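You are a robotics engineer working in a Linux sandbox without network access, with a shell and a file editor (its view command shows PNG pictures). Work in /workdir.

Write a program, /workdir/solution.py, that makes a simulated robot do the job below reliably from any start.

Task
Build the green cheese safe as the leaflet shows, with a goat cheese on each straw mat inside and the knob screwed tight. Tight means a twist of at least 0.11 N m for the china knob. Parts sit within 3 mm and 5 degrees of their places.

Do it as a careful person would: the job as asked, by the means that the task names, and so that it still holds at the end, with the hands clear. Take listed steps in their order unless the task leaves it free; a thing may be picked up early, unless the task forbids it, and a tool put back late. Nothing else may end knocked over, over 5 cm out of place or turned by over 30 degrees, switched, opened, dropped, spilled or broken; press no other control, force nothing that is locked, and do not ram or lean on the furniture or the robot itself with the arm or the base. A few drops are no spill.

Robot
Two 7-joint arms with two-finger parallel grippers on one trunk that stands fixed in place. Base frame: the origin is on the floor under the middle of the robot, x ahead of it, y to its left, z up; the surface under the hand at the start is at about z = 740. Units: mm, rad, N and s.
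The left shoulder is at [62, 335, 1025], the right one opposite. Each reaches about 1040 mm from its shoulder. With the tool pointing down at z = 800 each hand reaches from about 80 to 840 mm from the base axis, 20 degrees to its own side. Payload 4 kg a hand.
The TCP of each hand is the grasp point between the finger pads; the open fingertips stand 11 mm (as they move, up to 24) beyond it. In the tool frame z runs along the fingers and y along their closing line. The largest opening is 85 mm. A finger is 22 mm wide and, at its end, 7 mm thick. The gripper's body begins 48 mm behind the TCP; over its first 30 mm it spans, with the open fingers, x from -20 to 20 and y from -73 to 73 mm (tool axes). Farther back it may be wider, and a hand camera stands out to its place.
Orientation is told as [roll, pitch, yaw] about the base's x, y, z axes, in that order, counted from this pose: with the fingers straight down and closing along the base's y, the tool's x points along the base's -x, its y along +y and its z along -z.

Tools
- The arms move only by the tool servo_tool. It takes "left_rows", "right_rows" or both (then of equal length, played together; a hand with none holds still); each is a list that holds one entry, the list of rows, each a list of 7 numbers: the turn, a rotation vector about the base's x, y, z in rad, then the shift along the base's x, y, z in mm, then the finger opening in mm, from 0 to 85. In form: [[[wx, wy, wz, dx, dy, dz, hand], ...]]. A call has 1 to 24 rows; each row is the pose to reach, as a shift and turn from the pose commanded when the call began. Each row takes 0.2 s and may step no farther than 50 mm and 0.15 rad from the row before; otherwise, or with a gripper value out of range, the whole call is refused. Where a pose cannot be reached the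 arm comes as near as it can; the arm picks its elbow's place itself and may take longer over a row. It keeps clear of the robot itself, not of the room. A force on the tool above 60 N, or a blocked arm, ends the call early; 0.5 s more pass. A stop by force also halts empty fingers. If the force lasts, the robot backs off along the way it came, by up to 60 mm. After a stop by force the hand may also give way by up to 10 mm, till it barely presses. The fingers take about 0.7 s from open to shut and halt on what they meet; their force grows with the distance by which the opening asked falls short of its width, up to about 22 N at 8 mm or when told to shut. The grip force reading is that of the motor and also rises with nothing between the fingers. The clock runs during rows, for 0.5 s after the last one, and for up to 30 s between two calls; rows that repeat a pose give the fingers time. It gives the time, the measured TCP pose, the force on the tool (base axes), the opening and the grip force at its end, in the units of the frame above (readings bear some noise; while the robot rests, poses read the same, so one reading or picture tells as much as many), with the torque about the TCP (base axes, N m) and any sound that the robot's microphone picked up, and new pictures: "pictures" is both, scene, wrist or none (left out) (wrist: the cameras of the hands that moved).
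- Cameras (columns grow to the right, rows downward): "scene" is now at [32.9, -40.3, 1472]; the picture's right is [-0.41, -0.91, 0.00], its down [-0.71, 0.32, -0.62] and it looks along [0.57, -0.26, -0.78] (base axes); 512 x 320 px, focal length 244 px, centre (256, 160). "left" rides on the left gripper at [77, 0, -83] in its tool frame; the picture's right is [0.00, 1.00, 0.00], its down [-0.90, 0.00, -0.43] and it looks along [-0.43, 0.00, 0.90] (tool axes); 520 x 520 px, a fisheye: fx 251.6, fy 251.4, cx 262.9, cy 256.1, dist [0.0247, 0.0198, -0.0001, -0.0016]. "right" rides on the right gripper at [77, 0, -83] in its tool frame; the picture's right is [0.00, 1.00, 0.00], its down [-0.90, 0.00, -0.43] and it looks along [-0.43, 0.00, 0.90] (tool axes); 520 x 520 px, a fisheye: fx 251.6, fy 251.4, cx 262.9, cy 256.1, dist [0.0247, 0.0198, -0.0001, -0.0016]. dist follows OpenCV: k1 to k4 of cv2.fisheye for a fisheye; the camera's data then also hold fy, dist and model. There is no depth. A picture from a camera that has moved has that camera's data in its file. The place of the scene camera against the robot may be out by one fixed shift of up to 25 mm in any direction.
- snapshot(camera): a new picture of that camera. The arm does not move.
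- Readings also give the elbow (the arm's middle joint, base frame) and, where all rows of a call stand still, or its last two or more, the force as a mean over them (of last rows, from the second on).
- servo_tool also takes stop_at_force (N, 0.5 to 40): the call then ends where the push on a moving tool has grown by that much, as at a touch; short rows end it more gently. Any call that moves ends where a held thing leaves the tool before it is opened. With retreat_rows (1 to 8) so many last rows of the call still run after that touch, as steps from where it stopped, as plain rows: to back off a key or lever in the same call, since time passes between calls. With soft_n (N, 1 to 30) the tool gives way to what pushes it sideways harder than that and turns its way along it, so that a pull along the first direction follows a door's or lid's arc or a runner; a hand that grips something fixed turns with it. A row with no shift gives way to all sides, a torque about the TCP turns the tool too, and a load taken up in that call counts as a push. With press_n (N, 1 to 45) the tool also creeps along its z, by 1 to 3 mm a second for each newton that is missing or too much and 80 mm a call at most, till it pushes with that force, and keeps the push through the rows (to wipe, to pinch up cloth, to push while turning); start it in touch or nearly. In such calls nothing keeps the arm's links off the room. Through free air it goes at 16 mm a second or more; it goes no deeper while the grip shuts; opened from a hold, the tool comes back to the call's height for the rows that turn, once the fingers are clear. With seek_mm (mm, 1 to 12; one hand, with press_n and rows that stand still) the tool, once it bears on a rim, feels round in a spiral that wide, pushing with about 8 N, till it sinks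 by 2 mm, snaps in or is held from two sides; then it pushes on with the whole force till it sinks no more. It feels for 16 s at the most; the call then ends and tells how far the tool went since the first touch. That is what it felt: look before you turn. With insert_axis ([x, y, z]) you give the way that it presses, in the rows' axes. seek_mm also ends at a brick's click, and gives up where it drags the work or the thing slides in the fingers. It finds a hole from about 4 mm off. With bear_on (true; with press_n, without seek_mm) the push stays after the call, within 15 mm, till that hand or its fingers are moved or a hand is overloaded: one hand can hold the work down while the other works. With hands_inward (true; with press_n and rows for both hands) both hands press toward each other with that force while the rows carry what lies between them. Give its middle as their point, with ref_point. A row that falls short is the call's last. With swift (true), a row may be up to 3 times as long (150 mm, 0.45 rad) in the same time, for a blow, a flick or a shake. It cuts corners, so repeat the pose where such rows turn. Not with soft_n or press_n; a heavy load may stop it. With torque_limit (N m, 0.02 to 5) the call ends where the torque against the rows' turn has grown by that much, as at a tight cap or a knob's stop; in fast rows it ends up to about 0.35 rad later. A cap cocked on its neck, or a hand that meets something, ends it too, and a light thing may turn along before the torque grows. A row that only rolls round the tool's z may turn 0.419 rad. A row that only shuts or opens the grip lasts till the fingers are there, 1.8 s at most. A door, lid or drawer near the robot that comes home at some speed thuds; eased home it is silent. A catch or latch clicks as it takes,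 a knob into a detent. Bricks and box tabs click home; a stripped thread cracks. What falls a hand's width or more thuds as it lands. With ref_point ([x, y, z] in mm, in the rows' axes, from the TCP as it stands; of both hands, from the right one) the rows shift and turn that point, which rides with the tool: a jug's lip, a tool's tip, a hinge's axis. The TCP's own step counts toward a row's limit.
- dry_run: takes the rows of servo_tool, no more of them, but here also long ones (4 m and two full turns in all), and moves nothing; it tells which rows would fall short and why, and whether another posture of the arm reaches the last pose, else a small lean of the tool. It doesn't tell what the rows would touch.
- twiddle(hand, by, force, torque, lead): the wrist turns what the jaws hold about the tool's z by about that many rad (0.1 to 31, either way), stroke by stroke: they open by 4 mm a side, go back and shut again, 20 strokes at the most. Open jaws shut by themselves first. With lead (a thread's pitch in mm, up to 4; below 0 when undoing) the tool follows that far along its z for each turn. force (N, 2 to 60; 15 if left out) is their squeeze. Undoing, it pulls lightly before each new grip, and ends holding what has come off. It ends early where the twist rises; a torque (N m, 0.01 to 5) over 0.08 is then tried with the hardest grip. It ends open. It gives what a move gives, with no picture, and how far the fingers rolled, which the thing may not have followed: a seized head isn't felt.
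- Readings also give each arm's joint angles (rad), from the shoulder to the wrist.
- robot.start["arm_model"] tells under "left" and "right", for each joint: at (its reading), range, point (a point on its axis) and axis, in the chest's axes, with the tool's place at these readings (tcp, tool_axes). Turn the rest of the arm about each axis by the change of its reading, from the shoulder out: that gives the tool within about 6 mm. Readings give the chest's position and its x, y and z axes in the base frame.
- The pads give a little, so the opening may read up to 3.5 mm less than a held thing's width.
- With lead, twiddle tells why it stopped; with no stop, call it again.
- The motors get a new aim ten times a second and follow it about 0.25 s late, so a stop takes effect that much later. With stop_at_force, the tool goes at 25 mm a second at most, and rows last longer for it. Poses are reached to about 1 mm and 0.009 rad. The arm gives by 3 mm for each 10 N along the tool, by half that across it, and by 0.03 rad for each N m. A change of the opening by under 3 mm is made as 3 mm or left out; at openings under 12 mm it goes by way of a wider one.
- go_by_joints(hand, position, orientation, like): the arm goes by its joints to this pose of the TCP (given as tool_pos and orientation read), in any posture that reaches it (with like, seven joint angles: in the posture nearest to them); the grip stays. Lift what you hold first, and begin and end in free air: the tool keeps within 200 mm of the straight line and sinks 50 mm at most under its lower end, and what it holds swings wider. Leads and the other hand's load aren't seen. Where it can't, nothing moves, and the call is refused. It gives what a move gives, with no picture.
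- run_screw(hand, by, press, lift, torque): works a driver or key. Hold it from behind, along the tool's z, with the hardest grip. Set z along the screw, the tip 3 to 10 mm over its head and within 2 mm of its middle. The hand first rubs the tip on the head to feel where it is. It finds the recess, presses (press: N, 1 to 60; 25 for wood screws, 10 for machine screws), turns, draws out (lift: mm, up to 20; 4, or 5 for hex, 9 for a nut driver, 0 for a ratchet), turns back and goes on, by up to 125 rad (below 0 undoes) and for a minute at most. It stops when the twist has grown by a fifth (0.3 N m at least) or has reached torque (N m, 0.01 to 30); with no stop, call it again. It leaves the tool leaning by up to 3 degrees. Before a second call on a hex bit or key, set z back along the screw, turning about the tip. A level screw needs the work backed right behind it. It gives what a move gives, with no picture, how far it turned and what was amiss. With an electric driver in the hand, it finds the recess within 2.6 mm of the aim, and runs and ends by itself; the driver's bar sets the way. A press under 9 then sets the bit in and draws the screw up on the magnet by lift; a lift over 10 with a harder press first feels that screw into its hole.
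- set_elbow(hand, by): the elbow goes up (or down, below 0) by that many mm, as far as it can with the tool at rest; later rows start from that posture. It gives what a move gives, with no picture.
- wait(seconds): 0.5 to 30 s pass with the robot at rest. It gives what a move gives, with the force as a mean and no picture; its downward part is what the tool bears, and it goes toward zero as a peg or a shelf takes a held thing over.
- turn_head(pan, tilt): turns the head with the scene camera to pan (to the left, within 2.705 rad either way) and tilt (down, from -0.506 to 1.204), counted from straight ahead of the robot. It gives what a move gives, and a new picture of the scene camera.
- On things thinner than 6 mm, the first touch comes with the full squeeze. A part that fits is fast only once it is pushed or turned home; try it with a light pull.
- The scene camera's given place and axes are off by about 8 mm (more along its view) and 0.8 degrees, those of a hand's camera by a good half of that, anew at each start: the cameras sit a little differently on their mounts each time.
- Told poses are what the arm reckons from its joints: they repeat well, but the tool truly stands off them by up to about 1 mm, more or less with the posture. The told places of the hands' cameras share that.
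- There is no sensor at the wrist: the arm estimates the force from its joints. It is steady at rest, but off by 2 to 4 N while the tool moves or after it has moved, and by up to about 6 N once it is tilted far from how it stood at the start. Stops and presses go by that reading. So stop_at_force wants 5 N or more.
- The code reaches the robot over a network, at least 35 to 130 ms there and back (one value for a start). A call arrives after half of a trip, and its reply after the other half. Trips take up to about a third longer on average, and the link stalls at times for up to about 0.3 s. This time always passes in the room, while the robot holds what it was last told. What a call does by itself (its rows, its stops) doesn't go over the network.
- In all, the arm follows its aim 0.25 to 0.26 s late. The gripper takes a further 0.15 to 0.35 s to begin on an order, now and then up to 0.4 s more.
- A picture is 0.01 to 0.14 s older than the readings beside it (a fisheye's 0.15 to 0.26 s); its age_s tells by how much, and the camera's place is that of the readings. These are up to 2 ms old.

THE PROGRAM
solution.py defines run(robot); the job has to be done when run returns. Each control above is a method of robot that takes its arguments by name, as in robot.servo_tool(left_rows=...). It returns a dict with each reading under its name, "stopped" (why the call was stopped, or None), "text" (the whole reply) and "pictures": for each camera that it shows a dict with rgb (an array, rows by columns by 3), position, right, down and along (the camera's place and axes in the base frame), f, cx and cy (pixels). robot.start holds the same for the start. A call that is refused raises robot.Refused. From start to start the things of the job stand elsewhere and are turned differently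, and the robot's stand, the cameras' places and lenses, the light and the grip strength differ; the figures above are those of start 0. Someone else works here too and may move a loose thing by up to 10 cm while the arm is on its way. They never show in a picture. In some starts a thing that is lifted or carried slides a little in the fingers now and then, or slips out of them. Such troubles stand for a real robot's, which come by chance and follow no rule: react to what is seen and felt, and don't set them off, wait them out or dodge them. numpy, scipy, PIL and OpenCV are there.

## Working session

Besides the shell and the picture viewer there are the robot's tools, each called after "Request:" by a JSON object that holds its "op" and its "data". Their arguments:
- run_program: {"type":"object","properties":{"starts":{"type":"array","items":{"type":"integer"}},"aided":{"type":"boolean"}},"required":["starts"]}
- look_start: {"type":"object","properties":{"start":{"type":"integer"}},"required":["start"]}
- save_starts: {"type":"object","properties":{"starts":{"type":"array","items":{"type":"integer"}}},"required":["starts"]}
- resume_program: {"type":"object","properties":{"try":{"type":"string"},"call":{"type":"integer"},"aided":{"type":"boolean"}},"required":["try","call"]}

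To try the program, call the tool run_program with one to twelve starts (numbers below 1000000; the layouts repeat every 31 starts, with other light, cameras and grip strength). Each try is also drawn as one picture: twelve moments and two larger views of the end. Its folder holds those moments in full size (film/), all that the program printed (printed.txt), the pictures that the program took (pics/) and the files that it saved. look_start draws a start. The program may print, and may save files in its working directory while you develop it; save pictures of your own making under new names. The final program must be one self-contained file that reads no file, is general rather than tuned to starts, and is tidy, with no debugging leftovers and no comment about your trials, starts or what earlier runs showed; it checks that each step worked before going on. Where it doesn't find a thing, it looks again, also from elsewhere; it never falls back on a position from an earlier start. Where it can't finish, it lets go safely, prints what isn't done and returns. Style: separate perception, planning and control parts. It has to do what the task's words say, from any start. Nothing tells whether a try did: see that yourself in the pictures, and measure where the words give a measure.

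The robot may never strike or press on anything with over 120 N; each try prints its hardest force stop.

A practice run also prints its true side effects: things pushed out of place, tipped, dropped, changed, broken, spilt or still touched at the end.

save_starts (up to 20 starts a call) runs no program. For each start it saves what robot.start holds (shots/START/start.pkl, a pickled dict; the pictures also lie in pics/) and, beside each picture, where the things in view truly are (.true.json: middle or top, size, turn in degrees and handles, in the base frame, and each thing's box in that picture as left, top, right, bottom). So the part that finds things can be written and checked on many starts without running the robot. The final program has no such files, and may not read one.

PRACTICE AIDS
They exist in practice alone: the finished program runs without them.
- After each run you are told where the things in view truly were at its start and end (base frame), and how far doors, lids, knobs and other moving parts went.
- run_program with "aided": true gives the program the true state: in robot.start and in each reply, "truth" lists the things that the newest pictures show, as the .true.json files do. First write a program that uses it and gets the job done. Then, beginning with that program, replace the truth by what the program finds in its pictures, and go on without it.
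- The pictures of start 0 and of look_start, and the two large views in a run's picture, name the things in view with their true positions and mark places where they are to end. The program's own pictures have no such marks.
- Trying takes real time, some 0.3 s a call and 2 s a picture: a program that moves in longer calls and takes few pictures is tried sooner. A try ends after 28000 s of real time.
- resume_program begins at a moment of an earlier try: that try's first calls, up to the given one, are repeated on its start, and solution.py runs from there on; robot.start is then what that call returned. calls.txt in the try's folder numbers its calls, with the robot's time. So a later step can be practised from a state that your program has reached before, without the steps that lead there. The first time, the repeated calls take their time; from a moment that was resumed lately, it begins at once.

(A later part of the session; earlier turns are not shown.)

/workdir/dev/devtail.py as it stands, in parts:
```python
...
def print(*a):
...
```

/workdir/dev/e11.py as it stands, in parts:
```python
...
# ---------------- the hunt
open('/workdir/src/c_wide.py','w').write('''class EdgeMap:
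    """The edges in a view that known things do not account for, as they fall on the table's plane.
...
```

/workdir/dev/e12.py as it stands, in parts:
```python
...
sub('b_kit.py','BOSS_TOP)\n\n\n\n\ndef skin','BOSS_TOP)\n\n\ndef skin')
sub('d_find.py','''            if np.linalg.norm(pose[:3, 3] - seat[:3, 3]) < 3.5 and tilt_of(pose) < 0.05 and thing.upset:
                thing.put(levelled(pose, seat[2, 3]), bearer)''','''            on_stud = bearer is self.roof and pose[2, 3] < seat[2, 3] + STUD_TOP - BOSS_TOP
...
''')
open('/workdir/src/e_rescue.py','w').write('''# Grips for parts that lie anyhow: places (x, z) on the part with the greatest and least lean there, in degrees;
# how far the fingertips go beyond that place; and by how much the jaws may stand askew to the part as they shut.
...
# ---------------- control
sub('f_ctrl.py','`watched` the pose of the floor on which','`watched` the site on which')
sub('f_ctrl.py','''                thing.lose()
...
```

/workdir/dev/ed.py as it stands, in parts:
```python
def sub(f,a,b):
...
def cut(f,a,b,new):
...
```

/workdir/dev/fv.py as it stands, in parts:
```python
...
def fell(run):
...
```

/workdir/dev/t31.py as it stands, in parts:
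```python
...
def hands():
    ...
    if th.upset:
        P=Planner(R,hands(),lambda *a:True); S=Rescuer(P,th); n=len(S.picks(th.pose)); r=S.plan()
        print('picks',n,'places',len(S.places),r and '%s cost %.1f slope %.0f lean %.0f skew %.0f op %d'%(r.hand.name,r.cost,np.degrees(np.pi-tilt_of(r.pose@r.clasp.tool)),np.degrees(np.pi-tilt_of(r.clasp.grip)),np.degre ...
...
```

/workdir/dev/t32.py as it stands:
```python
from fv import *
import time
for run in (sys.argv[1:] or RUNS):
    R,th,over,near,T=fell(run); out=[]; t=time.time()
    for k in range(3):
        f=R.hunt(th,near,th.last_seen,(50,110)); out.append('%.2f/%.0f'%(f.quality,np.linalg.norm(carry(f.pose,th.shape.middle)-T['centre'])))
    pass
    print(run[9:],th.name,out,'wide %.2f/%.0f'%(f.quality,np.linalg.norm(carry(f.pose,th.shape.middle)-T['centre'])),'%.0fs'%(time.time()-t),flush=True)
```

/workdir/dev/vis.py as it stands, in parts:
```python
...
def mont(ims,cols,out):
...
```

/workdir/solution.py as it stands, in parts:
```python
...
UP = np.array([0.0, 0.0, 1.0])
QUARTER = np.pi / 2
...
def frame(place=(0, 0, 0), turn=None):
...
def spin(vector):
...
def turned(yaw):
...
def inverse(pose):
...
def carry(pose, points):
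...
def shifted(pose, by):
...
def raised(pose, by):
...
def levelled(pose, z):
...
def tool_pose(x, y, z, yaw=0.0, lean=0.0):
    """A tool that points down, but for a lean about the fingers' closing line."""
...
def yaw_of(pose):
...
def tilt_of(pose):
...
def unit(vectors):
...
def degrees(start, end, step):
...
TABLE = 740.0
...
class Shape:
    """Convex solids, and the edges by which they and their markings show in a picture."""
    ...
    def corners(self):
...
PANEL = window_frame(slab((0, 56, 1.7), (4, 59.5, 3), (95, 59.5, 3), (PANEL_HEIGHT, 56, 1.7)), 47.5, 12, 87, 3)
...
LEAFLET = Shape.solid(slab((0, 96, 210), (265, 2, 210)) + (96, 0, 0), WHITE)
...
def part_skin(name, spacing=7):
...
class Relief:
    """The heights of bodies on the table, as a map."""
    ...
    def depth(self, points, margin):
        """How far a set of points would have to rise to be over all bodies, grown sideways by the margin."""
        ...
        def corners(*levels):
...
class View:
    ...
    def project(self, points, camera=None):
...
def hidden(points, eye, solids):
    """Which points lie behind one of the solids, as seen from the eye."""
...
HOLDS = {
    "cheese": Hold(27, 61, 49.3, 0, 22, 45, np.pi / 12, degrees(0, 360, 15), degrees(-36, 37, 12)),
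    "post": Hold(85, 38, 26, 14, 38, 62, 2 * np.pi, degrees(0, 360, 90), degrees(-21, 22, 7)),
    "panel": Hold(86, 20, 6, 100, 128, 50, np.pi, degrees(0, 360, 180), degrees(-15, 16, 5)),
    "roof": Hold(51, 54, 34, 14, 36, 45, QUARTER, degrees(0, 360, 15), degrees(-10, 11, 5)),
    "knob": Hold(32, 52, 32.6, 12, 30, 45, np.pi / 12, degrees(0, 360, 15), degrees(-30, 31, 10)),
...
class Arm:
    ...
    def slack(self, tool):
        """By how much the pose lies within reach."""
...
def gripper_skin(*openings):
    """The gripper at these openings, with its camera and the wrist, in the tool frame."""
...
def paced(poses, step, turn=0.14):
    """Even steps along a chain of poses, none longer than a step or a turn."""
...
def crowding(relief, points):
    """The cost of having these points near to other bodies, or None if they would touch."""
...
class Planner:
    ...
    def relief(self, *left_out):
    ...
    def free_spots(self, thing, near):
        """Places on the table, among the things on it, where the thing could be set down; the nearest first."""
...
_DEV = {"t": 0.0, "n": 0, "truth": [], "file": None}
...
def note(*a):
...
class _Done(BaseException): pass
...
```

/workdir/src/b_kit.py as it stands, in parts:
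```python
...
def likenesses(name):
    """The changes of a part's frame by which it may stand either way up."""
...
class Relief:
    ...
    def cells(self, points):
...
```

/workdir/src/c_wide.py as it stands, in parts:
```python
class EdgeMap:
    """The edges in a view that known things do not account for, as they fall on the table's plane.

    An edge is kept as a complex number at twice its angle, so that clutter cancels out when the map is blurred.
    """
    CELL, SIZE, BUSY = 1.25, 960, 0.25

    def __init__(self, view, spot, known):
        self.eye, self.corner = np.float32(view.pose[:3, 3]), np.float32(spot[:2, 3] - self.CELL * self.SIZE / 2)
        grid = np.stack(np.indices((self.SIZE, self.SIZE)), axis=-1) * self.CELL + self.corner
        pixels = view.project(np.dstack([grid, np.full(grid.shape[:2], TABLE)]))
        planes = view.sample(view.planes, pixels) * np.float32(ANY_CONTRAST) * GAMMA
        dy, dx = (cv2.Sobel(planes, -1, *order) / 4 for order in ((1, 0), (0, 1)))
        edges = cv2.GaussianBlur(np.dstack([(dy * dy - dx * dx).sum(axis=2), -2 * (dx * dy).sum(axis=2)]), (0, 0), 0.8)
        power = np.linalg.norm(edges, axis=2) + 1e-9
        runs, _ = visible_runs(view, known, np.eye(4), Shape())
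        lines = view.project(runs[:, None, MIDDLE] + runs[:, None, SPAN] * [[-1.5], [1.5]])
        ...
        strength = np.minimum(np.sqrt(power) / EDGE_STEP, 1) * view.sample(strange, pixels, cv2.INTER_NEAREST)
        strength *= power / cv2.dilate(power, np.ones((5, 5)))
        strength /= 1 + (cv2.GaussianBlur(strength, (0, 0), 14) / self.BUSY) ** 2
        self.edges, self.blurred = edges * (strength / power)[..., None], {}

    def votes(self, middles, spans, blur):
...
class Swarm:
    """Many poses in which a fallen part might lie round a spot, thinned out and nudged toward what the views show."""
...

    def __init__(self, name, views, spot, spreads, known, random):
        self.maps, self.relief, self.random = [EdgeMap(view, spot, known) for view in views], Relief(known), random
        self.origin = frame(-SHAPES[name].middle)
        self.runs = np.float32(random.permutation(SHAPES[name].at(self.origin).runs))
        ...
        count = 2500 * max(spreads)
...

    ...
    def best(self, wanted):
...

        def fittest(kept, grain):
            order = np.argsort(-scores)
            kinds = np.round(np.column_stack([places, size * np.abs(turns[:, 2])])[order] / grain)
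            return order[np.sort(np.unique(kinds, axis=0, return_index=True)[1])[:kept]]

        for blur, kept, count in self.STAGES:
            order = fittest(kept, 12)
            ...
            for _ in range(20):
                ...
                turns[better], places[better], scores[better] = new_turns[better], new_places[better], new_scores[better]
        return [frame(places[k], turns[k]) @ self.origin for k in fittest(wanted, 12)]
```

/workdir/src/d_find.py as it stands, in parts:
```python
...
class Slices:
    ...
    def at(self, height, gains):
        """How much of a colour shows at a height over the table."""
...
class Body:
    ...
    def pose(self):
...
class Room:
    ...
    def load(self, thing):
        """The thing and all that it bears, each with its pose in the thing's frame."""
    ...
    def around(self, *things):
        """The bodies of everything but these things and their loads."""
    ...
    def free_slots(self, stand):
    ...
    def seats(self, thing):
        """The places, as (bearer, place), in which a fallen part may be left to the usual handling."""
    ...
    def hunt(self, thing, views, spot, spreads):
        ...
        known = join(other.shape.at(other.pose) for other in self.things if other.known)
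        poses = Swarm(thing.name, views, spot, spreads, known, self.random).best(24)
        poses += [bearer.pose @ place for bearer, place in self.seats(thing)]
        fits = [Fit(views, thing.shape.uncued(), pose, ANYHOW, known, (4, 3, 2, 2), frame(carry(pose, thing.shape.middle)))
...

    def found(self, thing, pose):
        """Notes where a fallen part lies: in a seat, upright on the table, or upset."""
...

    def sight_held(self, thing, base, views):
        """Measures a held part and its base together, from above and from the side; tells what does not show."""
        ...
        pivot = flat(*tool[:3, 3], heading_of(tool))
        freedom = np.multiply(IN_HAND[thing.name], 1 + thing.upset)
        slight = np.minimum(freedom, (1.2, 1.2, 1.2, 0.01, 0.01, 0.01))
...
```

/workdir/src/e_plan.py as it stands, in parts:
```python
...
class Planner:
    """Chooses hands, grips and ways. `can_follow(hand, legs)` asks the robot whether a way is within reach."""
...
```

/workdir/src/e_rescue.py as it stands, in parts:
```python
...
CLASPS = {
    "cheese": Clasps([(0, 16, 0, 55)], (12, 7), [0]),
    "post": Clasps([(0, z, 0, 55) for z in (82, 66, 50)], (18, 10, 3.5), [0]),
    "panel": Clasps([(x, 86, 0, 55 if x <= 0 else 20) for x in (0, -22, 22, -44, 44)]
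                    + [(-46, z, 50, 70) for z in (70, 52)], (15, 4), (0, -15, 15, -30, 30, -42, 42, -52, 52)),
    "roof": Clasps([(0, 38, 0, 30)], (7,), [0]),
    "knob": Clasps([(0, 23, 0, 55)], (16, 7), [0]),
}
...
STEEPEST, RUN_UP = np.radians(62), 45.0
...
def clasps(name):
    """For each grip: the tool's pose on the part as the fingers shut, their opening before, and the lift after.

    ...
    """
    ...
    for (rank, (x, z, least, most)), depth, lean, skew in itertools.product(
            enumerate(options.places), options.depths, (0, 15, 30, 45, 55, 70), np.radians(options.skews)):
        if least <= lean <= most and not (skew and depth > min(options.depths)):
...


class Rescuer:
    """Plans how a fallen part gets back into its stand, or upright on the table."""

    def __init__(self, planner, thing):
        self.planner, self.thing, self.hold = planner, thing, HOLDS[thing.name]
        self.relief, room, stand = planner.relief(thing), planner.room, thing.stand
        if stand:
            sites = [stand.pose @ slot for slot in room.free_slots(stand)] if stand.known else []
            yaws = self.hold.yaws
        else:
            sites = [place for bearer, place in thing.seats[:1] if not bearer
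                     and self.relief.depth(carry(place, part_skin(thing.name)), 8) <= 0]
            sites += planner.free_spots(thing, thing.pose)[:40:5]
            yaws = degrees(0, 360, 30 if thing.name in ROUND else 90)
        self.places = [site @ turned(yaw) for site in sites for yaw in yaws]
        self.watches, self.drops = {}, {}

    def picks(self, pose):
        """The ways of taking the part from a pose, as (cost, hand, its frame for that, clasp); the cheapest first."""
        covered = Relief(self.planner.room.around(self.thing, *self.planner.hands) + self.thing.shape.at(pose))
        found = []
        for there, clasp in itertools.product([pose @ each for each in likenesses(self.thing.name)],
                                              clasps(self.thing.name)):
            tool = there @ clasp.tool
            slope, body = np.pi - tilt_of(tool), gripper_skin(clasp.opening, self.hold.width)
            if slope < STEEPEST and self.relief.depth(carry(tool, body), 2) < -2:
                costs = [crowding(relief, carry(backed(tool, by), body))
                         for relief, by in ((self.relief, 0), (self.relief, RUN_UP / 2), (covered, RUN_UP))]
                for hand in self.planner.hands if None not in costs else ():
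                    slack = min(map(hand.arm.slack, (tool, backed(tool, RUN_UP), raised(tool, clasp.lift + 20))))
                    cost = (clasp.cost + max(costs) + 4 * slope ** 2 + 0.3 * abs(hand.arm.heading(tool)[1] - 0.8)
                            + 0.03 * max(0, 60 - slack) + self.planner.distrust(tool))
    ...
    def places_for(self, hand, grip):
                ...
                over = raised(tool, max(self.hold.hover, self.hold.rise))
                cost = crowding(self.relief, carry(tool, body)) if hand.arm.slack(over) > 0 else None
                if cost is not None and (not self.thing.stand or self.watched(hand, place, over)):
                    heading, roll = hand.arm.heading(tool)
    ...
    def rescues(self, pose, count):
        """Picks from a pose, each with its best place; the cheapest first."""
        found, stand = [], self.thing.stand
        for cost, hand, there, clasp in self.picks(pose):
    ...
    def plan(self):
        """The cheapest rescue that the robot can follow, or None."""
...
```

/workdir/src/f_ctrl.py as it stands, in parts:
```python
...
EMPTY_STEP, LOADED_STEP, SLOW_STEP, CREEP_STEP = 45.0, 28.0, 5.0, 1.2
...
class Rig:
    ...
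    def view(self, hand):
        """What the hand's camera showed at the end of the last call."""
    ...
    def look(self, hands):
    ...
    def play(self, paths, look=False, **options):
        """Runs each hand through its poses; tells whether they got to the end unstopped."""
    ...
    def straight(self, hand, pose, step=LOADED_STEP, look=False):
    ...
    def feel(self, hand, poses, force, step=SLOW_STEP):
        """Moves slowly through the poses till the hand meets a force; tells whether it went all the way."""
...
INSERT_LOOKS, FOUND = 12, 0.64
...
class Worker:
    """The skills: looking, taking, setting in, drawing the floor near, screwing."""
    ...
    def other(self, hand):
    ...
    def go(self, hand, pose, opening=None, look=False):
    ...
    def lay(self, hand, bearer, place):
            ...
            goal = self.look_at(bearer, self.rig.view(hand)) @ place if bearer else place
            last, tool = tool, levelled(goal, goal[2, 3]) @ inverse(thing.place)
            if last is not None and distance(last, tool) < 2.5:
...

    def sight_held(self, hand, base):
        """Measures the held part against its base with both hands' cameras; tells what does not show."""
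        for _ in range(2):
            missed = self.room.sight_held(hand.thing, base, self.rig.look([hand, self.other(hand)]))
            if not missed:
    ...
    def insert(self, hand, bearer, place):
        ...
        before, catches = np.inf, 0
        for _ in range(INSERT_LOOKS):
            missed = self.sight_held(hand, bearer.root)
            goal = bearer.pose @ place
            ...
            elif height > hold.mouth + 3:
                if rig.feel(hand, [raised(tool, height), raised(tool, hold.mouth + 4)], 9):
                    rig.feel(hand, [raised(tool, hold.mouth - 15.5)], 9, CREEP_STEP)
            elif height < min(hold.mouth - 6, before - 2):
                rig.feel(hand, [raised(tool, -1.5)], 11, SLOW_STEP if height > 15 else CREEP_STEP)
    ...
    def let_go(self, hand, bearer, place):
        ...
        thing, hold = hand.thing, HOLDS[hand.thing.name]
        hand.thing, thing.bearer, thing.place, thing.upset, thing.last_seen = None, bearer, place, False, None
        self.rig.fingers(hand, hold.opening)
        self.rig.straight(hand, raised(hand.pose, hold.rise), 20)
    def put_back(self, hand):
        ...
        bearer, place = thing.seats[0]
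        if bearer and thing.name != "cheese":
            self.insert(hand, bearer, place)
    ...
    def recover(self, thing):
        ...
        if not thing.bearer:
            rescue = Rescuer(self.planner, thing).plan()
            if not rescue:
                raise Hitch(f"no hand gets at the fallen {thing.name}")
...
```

View /workdir/v/a.png

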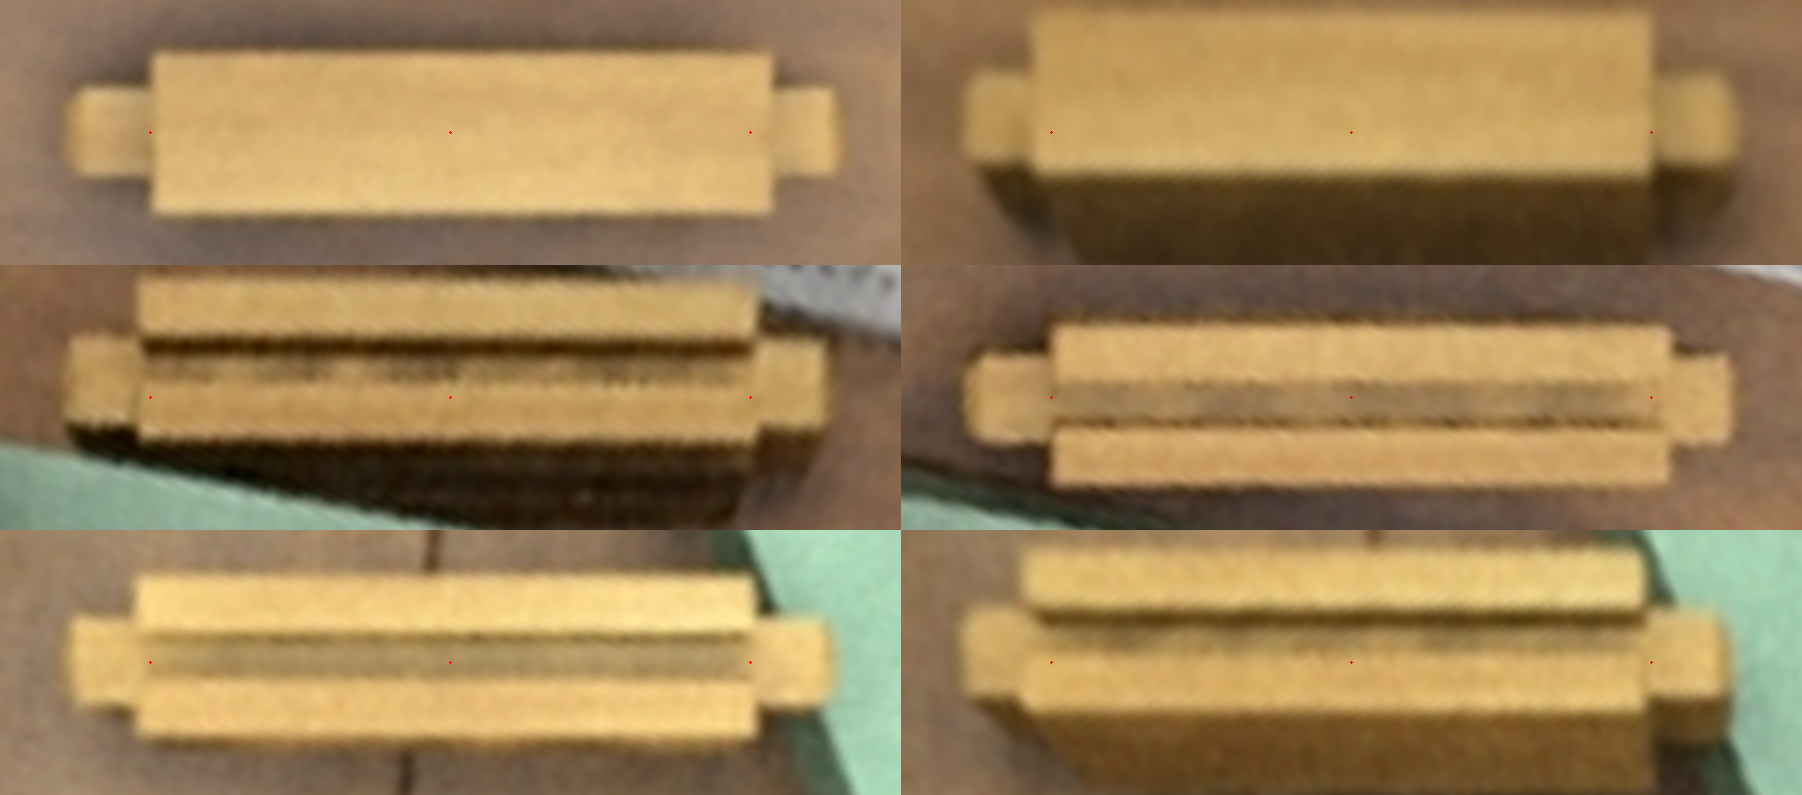

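```bash
cd /workdir/dev && cat > e13.py <<'EOF'
from ed import *
sub('c_wide.py','''        strength /= 1 + (cv2.GaussianBlur(strength, (0, 0), 14) / self.BUSY) ** 2
''','')
sub('c_wide.py','CELL, SIZE, BUSY = 1.25, 960, 0.25','CELL, SIZE, BEFORE_PRINT = 1.25, 960, 0.3')
sub('c_wide.py','def __init__(self, view, spot, known):','def __init__(self, view, spot, known, printed):')
sub('c_wide.py','''        strength *= power / cv2.dilate(power, np.ones((5, 5)))
''','''        strength *= power / cv2.dilate(power, np.ones((5, 5)))
        before_print = hidden(points[::8, ::8].reshape(-1, 3), view.pose[:3, 3], printed.solids)
        strength *= np.kron(np.where(before_print, self.BEFORE_PRINT, 1).reshape(self.SIZE // 8, -1), np.ones((8, 8)))
''')
sub('c_wide.py','''        pixels = view.project(np.dstack([grid, np.full(grid.shape[:2], TABLE)]))
''','''        points = np.dstack([grid, np.full(grid.shape[:2], TABLE)])
        pixels = view.project(points)
''')
sub('c_wide.py','''spreads, known, random):
        self.maps, self.relief, self.random = [EdgeMap(view, spot, known) for view in views], Relief(known), random
''','''spreads, known, printed, random):
        self.maps = [EdgeMap(view, spot, known, printed) for view in views]
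        self.relief, self.random = Relief(known), random
''')
sub('c_wide.py','''        def fittest(kept, grain):
            order = np.argsort(-scores)
            kinds = np.round(np.column_stack([places, size * np.abs(turns[:, 2])])[order] / grain)
            return order[np.sort(np.unique(kinds, axis=0, return_index=True)[1])[:kept]]
''','''        def fittest(kept, grain):
            """The best pose of each kind, so that a few places do not draw the whole swarm."""
            order = np.argsort(-scores)
            kinds = np.round(np.column_stack([places, size * np.abs(turns[:, 2])])[order] / grain)
            return order[np.sort(np.unique(kinds, axis=0, return_index=True)[1])[:kept]]
''')
sub('c_wide.py','for k in fittest(wanted, 12)]','for k in {*fittest(wanted, 8), *fittest(wanted, 45)}]')
sub('d_find.py','''        poses = Swarm(thing.name, views, spot, spreads, known, self.random).best(24)
''','''        printed = LEAFLET.at(self.leaflet.pose) if self.leaflet.known else Shape()
        poses = Swarm(thing.name, views, spot, spreads, known, printed, self.random).best(16)
''')
sub('d_find.py','def sight_held(self, thing, base, views):','def sight_held(self, thing, base, views, doubt):')
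sub('d_find.py','IN_HAND[thing.name], 1 + thing.upset)','IN_HAND[thing.name], doubt)')
sub('f_ctrl.py','def sight_held(self, hand, base):','def sight_held(self, hand, base, doubt):')
sub('f_ctrl.py','self.rig.look([hand, self.other(hand)]))','self.rig.look([hand, self.other(hand)]), doubt)')
sub('f_ctrl.py','''        for _ in range(INSERT_LOOKS):
            missed = self.sight_held(hand, bearer.root)''','''        for look in range(INSERT_LOOKS):
            missed = self.sight_held(hand, bearer.root, 2 if thing.upset and not look else 1)''')
sub('f_ctrl.py','''                if rig.feel(hand, [raised(tool, height), raised(tool, hold.mouth + 4)], 9):
                    rig.feel(hand, [raised(tool, hold.mouth - 15.5)], 9, CREEP_STEP)
''','''                entered = (rig.feel(hand, [raised(tool, height), raised(tool, hold.mouth + 4)], 9)
                           and rig.feel(hand, [raised(tool, hold.mouth - 15.5)], 9, CREEP_STEP))
                if entered and bearer is self.room.rack:
                    return
''')
sub('f_ctrl.py','''            last, tool = tool, levelled(goal, goal[2, 3]) @ inverse(thing.place)''','''            last, tool = tool, (levelled(goal, goal[2, 3]) if bearer else goal) @ inverse(thing.place)''')
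sub('f_ctrl.py','''        hand.thing, thing.bearer, thing.place, thing.upset, thing.last_seen = None, bearer, place, False, None
''','''        hand.thing, thing.bearer, thing.place, thing.upset = None, bearer, place, tilt_of(place) > 0.1
''')
sub('f_ctrl.py','''        if bearer and thing.name != "cheese":''','''        if bearer and bearer is thing.stand:''')
# two-stage rescue
sub('e_rescue.py','[(0, 16, 0, 55)]','[(0, 16, 0, 90)]'); sub('e_rescue.py','[(0, z, 0, 55) for','[(0, z, 0, 90) for'); sub('e_rescue.py','[(0, 23, 0, 55)]','[(0, 23, 0, 90)]')
sub('e_rescue.py','(-46, z, 50, 70)','(-46, z, 55, 55)'); sub('e_rescue.py','(0, 15, 30, 45, 55, 70)','(0, 15, 30, 45, 55, 90)')
cut('e_rescue.py','class Rescuer','    def picks','''class Rescuer:
    """Plans how a fallen part gets to one of some sites, which are on a stand or on the table."""

    def __init__(self, planner, thing, sites, stand=None):
        self.planner, self.thing, self.stand, self.hold = planner, thing, stand, HOLDS[thing.name]
        self.relief, self.watches, self.drops = planner.relief(thing), {}, {}
        yaws = degrees(0, 360, 90) if thing.name == "roof" else self.hold.yaws
        self.places = [site @ turned(yaw) for site in sites for yaw in yaws]

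    @classmethod
    def homeward(cls, planner, thing):
        """For a rescue into the part's stand or, if it has none, upright on the table."""
        room, stand = planner.room, thing.stand
        if stand:
            return cls(planner, thing, [stand.pose @ slot for slot in room.free_slots(stand) if stand.known], stand)
        origins = [place for bearer, place in thing.seats[:1] if not bearer
                   and planner.relief(thing).depth(carry(place, part_skin(thing.name)), 8) <= 0]
        return cls(planner, thing, origins + planner.free_spots(thing, thing.pose)[:40:5])

    def halfway(self):
        """A rescuer that lays the part on its side at a site from which this one can take it on."""
        shape, sites = self.thing.shape, []
        lying = frame(shape.corners[:, 1].max() * UP, spin((QUARTER, 0, 0))) @ frame(-shape.middle)
        for spot, yaw in itertools.product(self.planner.free_spots(self.thing, self.thing.pose)[:60:2],
                                           degrees(0, 360, 45)):
            site = spot @ turned(yaw) @ lying
            if len(sites) < 6 and self.relief.depth(carry(site, part_skin(self.thing.name)), 16) < 1:
                sites += [site] * (len(self.rescues(site, 4)) == 4)
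        return Rescuer(self.planner, self.thing, sites)

''')
sub('e_rescue.py','''                cost = crowding(self.relief, carry(tool, body)) if hand.arm.slack(over) > 0 else None
                if cost is not None and (not self.thing.stand or''','''                feasible = np.pi - tilt_of(tool) < STEEPEST and hand.arm.slack(over) > 0
                cost = crowding(self.relief, carry(tool, body)) if feasible else None
                if cost is not None and (not self.stand or''')
sub('e_rescue.py','found, stand = [], self.thing.stand','found, stand = [], self.stand')
sub('f_ctrl.py','''            rescue = Rescuer(self.planner, thing).plan()
''','''            rescuer = Rescuer.homeward(self.planner, thing)
            rescue = rescuer.plan() or thing.name not in ("panel", "roof") and rescuer.halfway().plan()
''')
EOF
python3 e13.py; sed -i 's/S=Rescuer(P,th); n=len(S.picks(th.pose)); r=S.plan()/S=Rescuer.homeward(P,th); n=len(S.picks(th.pose)); r=S.plan() or th.name=="post" and S.halfway().plan()/' t31.py; bash both.sh t32.py; python3 t31.py 017_start1104 018_start1308
python3 resume.py stop 018_start1708; cat >> ../solution.py <<'EOF'
def _exp(self, thing):
    hand, rig = self.hands[1], self.rig
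    c = carry(thing.pose, PANEL.middle); note('panel', c, thing.pose[:3, :3], 'rack', self.room.rack.pose[:3, 3], yaw_of(self.room.rack.pose))
    d = unit((self.room.rack.pose[:3, 3] - c) * (1, 1, 0)); p = c + 30 * d
    tool = tool_pose(p[0], p[1], c[2] + 3 + 24.7, yaw_of(self.room.rack.pose) % np.pi - np.pi)
    tool = min([tool @ turned(k * QUARTER) for k in range(4)], key=lambda t: self.planner.relief(thing).depth(carry(t, gripper_skin(14.0)), 6) + 1000 * (hand.arm.slack(t) < 0))
    self.go(hand, raised(tool, 20), 14.0)
    rig.feel(hand, [raised(tool, -6)], 5, 1.5); note('touch', hand.pose[:3, 3] - tool[:3, 3], rig.reply['right_contact_force'])
    for k, (n, by) in enumerate(((4, (-15, 0, 0)), (7, (-15, 0, 0)))):
        rig.play({hand: paced([hand.pose, shifted(hand.pose, by)], 3)}, True, press_n=n)
        note('drag', hand.pose[:3, 3] - tool[:3, 3], rig.reply['right_contact_force'], [(t['name'], t['centre'], t['yaw'], t['tilt']) for t in _DEV['truth'] if t['name'] == 'panel holder' or t['name'] == 'gauze panel' and t['tilt'] > 20])
    rig.straight(hand, raised(hand.pose, 80), 10, True)
    raise _Done()
Worker.recover = _exp
EOF
```

```text
1003 post ['0.77/2', '0.77/2', '0.77/2'] wide 0.77/2 23s
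1104 post ['0.77/1', '0.78/1', '0.78/1'] wide 0.78/1 23s
1207 post ['0.82/1', '0.82/1', '0.82/1'] wide 0.82/1 19s
1308 panel ['0.79/0', '0.55/4', '0.79/0'] wide 0.79/0 23s
1409 panel ['0.78/0', '0.79/0', '0.78/1'] wide 0.78/1 25s
1607 panel ['0.74/2', '0.75/2', '0.75/2'] wide 0.75/2 24s
1708 panel ['0.77/1', '0.77/1', '0.77/1'] wide 0.77/1 25s
1809 panel ['0.84/1', '0.84/1', '0.84/1'] wide 0.84/1 24s
1910 panel ['0.87/1', '0.87/1', '0.87/1'] wide 0.87/1 26s
2005 post ['0.87/2', '0.87/2', '0.87/2'] wide 0.87/2 24s
2106 post ['0.80/1', '0.79/1', '0.79/1'] wide 0.79/1 22s
2211 roof ['0.92/2', '0.92/2', '0.92/2'] wide 0.92/2 27s
2312 roof ['0.92/2', '0.48/28', '0.49/18'] wide 0.49/18 24s
1104 post q 0.77 [ 0.8 -0.6  0.4] True picks 0 places 8 None 8s 0s
1308 panel q 0.79 [ 0.2 -0.3  0.1] True picks 326 places 4 right cost 1.6 slope 7 lean 0 skew 0 op 15 8s 1s
2279 lines
018_start1708 call 106
```

Request:
{"op": "resume_program", "data": {"try": "runs/018_start1708", "call": 106, "aided": true}}

```text
start 1708: the program ran to its end; ended at 286 s after 23 calls; force stops 0; side effects: none; picture: runs/024_start1708/film.png
truly, at the start (base frame, mm): cheese safe floor middle [457.0, 44.0, 754.0], turned 96.0 degrees; grooved post middle [613.0, -152.0, 810.0], turned -86.0 degrees; gauze panel middle [451.0, -98.0, 794.0], turned 2.0 degrees; grooved post middle [616.0, -210.0, 810.0], turned -86.0 degrees; gauze panel middle [452.0, -140.0, 794.0], turned 2.0 degrees; grooved post middle [620.0, -268.0, 810.0], turned 4.0 degrees; gauze panel middle [453.0, -182.0, 794.0], turned 2.0 degrees; grooved post middle [624.0, -326.0, 810.0], turned 4.0 degrees; gauze panel middle [454.0, -224.0, 794.0], turned 2.0 degrees; goat cheese middle [612.0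, 100.0, 756.0], turned -72.0 degrees; goat cheese middle [757.0, 330.0, 756.0], turned 30.0 degrees; cheese safe roof middle [548.0, 303.0, 768.0], turned -77.0 degrees; china knob middle [708.0, 429.0, 757.0], turned 156.0 degrees; panel holder middle [452.0, -161.0, 752.0], turned -88.0 degrees; post holder middle [618.0, -239.0, 750.0], turned -86.0 degrees; cheese safe leaflet middle [767.0, -67.0, 873.0], turned -91.0 degrees
truly, at the end (base frame, mm): cheese safe floor middle [457.0, 44.0, 754.0], turned 96.0 degrees; grooved post middle [382.0, 105.0, 818.0], turned -84.0 degrees; gauze panel middle [524.0, 51.0, 817.0], turned -84.0 degrees; grooved post middle [517.0, 119.0, 818.0], turned -174.0 degrees; gauze panel middle [438.0, -85.0, 769.0], turned 20.0 degrees; grooved post middle [396.0, -30.0, 818.0], turned 6.0 degrees; gauze panel middle [453.0, -182.0, 794.0], turned 2.0 degrees; grooved post middle [532.0, -16.0, 818.0], turned 96.0 degrees; gauze panel middle [454.0, -224.0, 794.0], turned 2.0 degrees; goat cheese middle [433.0, 64.0, 784.0], turned -66.0 degrees; goat cheese middle [481.0, 25.0, 784.0], turned 21.0 degrees; cheese safe roof middle [548.0, 303.0, 768.0], turned -77.0 degrees; china knob middle [708.0, 429.0, 757.0], turned 156.0 degrees; panel holder middle [452.0, -161.0, 752.0], turned -88.0 degrees; post holder middle [618.0, -239.0, 750.0], turned -86.0 degrees; cheese safe leaflet middle [767.0, -67.0, 873.0], turned -91.0 degrees
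time 286.3 calls 129 cpu 10
```

```bash
cd /workdir; grep -v " dry .* ok\| update \| sight \| survey \| start \|STATE\| held \|adjusted" runs/024_*/notes.txt | cut -c1-260
```

```text
122 253s hunt panel [[676 0.77 451.0 -83.0 770.0] [675 0.78 451.0 -83.0 770.0] [675 0.77 451.0 -83.0 769.0] [674 0.78 451.0 -83.0 770.0]]
122 253s found True None 86.1 <panel 451,-83,770 err 0.1,-1.3,0.6 y1 t88>
122 253s panel [451.1 -83.3 769.6] [[0.94 -0.017 -0.35] [0.35 0.067 0.93] [0.007 -1.00 0.068]] rack [453.1 -160.8 740.0] 0.027
126 279s stopped stopped in row 17 (right hand): the force on the tool changed by as much as
126 279s touch [-0.14 -0.20 -0.61] [0.10 -1.40 -0.30]
127 281s drag [-12.1 -0.10 -1.01] [3.80 -2.00 3.70] [[gauze panel [443.0 -82.0 769.0] 22.0 88] [panel holder [452.0 -161.0 752.0] -88.0 0]]
128 284s drag [-26.9 -1.30 -1.01] [5.60 -2.70 7.60] [[gauze panel [438.0 -85.0 769.0] 20.0 88] [panel holder [452.0 -161.0 752.0] -88.0 0]]
```

```bash
cd /workdir && ls src && cat src/e_rescue.py | sed -n 1,200p | head -60 | tail -25; cd dev; cat > t35.py <<'EOF'
from t31 import *
def plot(R,th,extra=(),c=None,sc=1.2,size=480):
    im=np.full((size,size,3),255,np.uint8); c=carry(th.pose,th.shape.middle) if c is None else c
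    P=lambda p:(size/2-(p-c)[...,1::-1]*sc).round().astype(np.int32)
    for _,k in R.around(th).solids: g=int(np.clip(220-(k[:,2].max()-740)*1.3,0,255)); cv2.polylines(im,[cv2.convexHull(P(k))],True,(g,g,g))
    cv2.polylines(im,[cv2.convexHull(P(carry(th.pose,th.shape.corners)))],True,(0,150,0),2)
    for pts,col in extra: cv2.polylines(im,[cv2.convexHull(P(pts))],True,col,1)
    return im
def state(run):
    R,th,over,near,T=fell(run); R.front=R.around().corners[:,0].min(); R.found(th,pickle.load(open(f'/workdir/runs/{run}/pose.pk','rb'))); return R,th
if __name__=='__main__':
    R,th=state('017_start1104'); P=Planner(R,hands(),lambda *a:True); rel=P.relief(th); out=[]
    for L in likenesses('post'):
        for c in clasps('post'):
            t=th.pose@L@c.tool; s=np.pi-tilt_of(t)
            if s<STEEPEST:
                pts=carry(t,gripper_skin(c.opening,26)); cells=rel.cells(pts); rel.depth(pts,2); d=rel.maps[2][cells[:,0],cells[:,1]]-pts[:,2]; k=d.argmax()
                out.append((d[k].round(1),round(np.degrees(s)),gripper_skin(c.opening,26)[k].round().tolist(),pts[k].round().tolist()))
    for o in sorted(out)[:8]: print(o)
    ims=[plot(R,th)]; R,th=state('018_start1708'); ims.append(plot(R,th)); mont(ims,2,'/workdir/v/a.png')
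EOF
python3 t35.py
```

```text
a_head.py
b_kit.py
c_view.py
c_wide.py
d_find.py
e_plan.py
e_rescue.py
f_ctrl.py
g_job.py
                    local = carry(inverse(tool), points)
                    within = local[(np.abs(local[:, 0]) < 12) & (local[:, 2] < tip + 1), 1]
                    tool, width = tool @ frame((0, (within.min() + within.max()) / 2, 0)), np.ptp(within)
                cost = 0.25 * rank + 0.08 * (options.depths[0] - depth) + 4 * np.radians(lean) ** 2 + 7 * skew ** 2
                found += [Clasp(cost, turned(yaw) @ grip, turned(yaw) @ tool, 2 * round(width / 2) + 9.0,
                                25 + 125 * abs(np.sin(skew))) for yaw in hold.yaws if width < 60]
    return found


class Rescuer:
    """Plans how a fallen part gets to one of some sites, which are on a stand or on the table."""

    def __init__(self, planner, thing, sites, stand=None):
        self.planner, self.thing, self.stand, self.hold = planner, thing, stand, HOLDS[thing.name]
        self.relief, self.watches, self.drops = planner.relief(thing), {}, {}
        yaws = degrees(0, 360, 90) if thing.name == "roof" else self.hold.yaws
        self.places = [site @ turned(yaw) for site in sites for yaw in yaws]

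    @classmethod
    def homeward(cls, planner, thing):
        """For a rescue into the part's stand or, if it has none, upright on the table."""
        room, stand = planner.room, thing.stand
        if stand:
            return cls(planner, thing, [stand.pose @ slot for slot in room.free_slots(stand) if stand.known], stand)
        origins = [place for bearer, place in thing.seats[:1] if not bearer
(np.float64(17.3), 0, [-11.0, 25.0, 23.0], [611.0, -95.0, 751.0])
(np.float64(17.3), 0, [-11.0, 25.0, 23.0], [615.0, -111.0, 751.0])
(np.float64(17.3), 0, [-11.0, 25.0, 23.0], [615.0, -111.0, 751.0])
(np.float64(18.0), 0, [-11.0, 20.0, 24.0], [612.0, -78.0, 750.0])
(np.float64(18.1), 0, [20.0, -73.0, -70.0], [721.0, -134.0, 844.0])
(np.float64(23.8), 0, [-11.0, 25.0, 23.0], [611.0, -95.0, 744.0])
(np.float64(23.8), 0, [-11.0, 25.0, 23.0], [615.0, -111.0, 744.0])
(np.float64(23.8), 0, [-11.0, 25.0, 23.0], [615.0, -111.0, 744.0])
```

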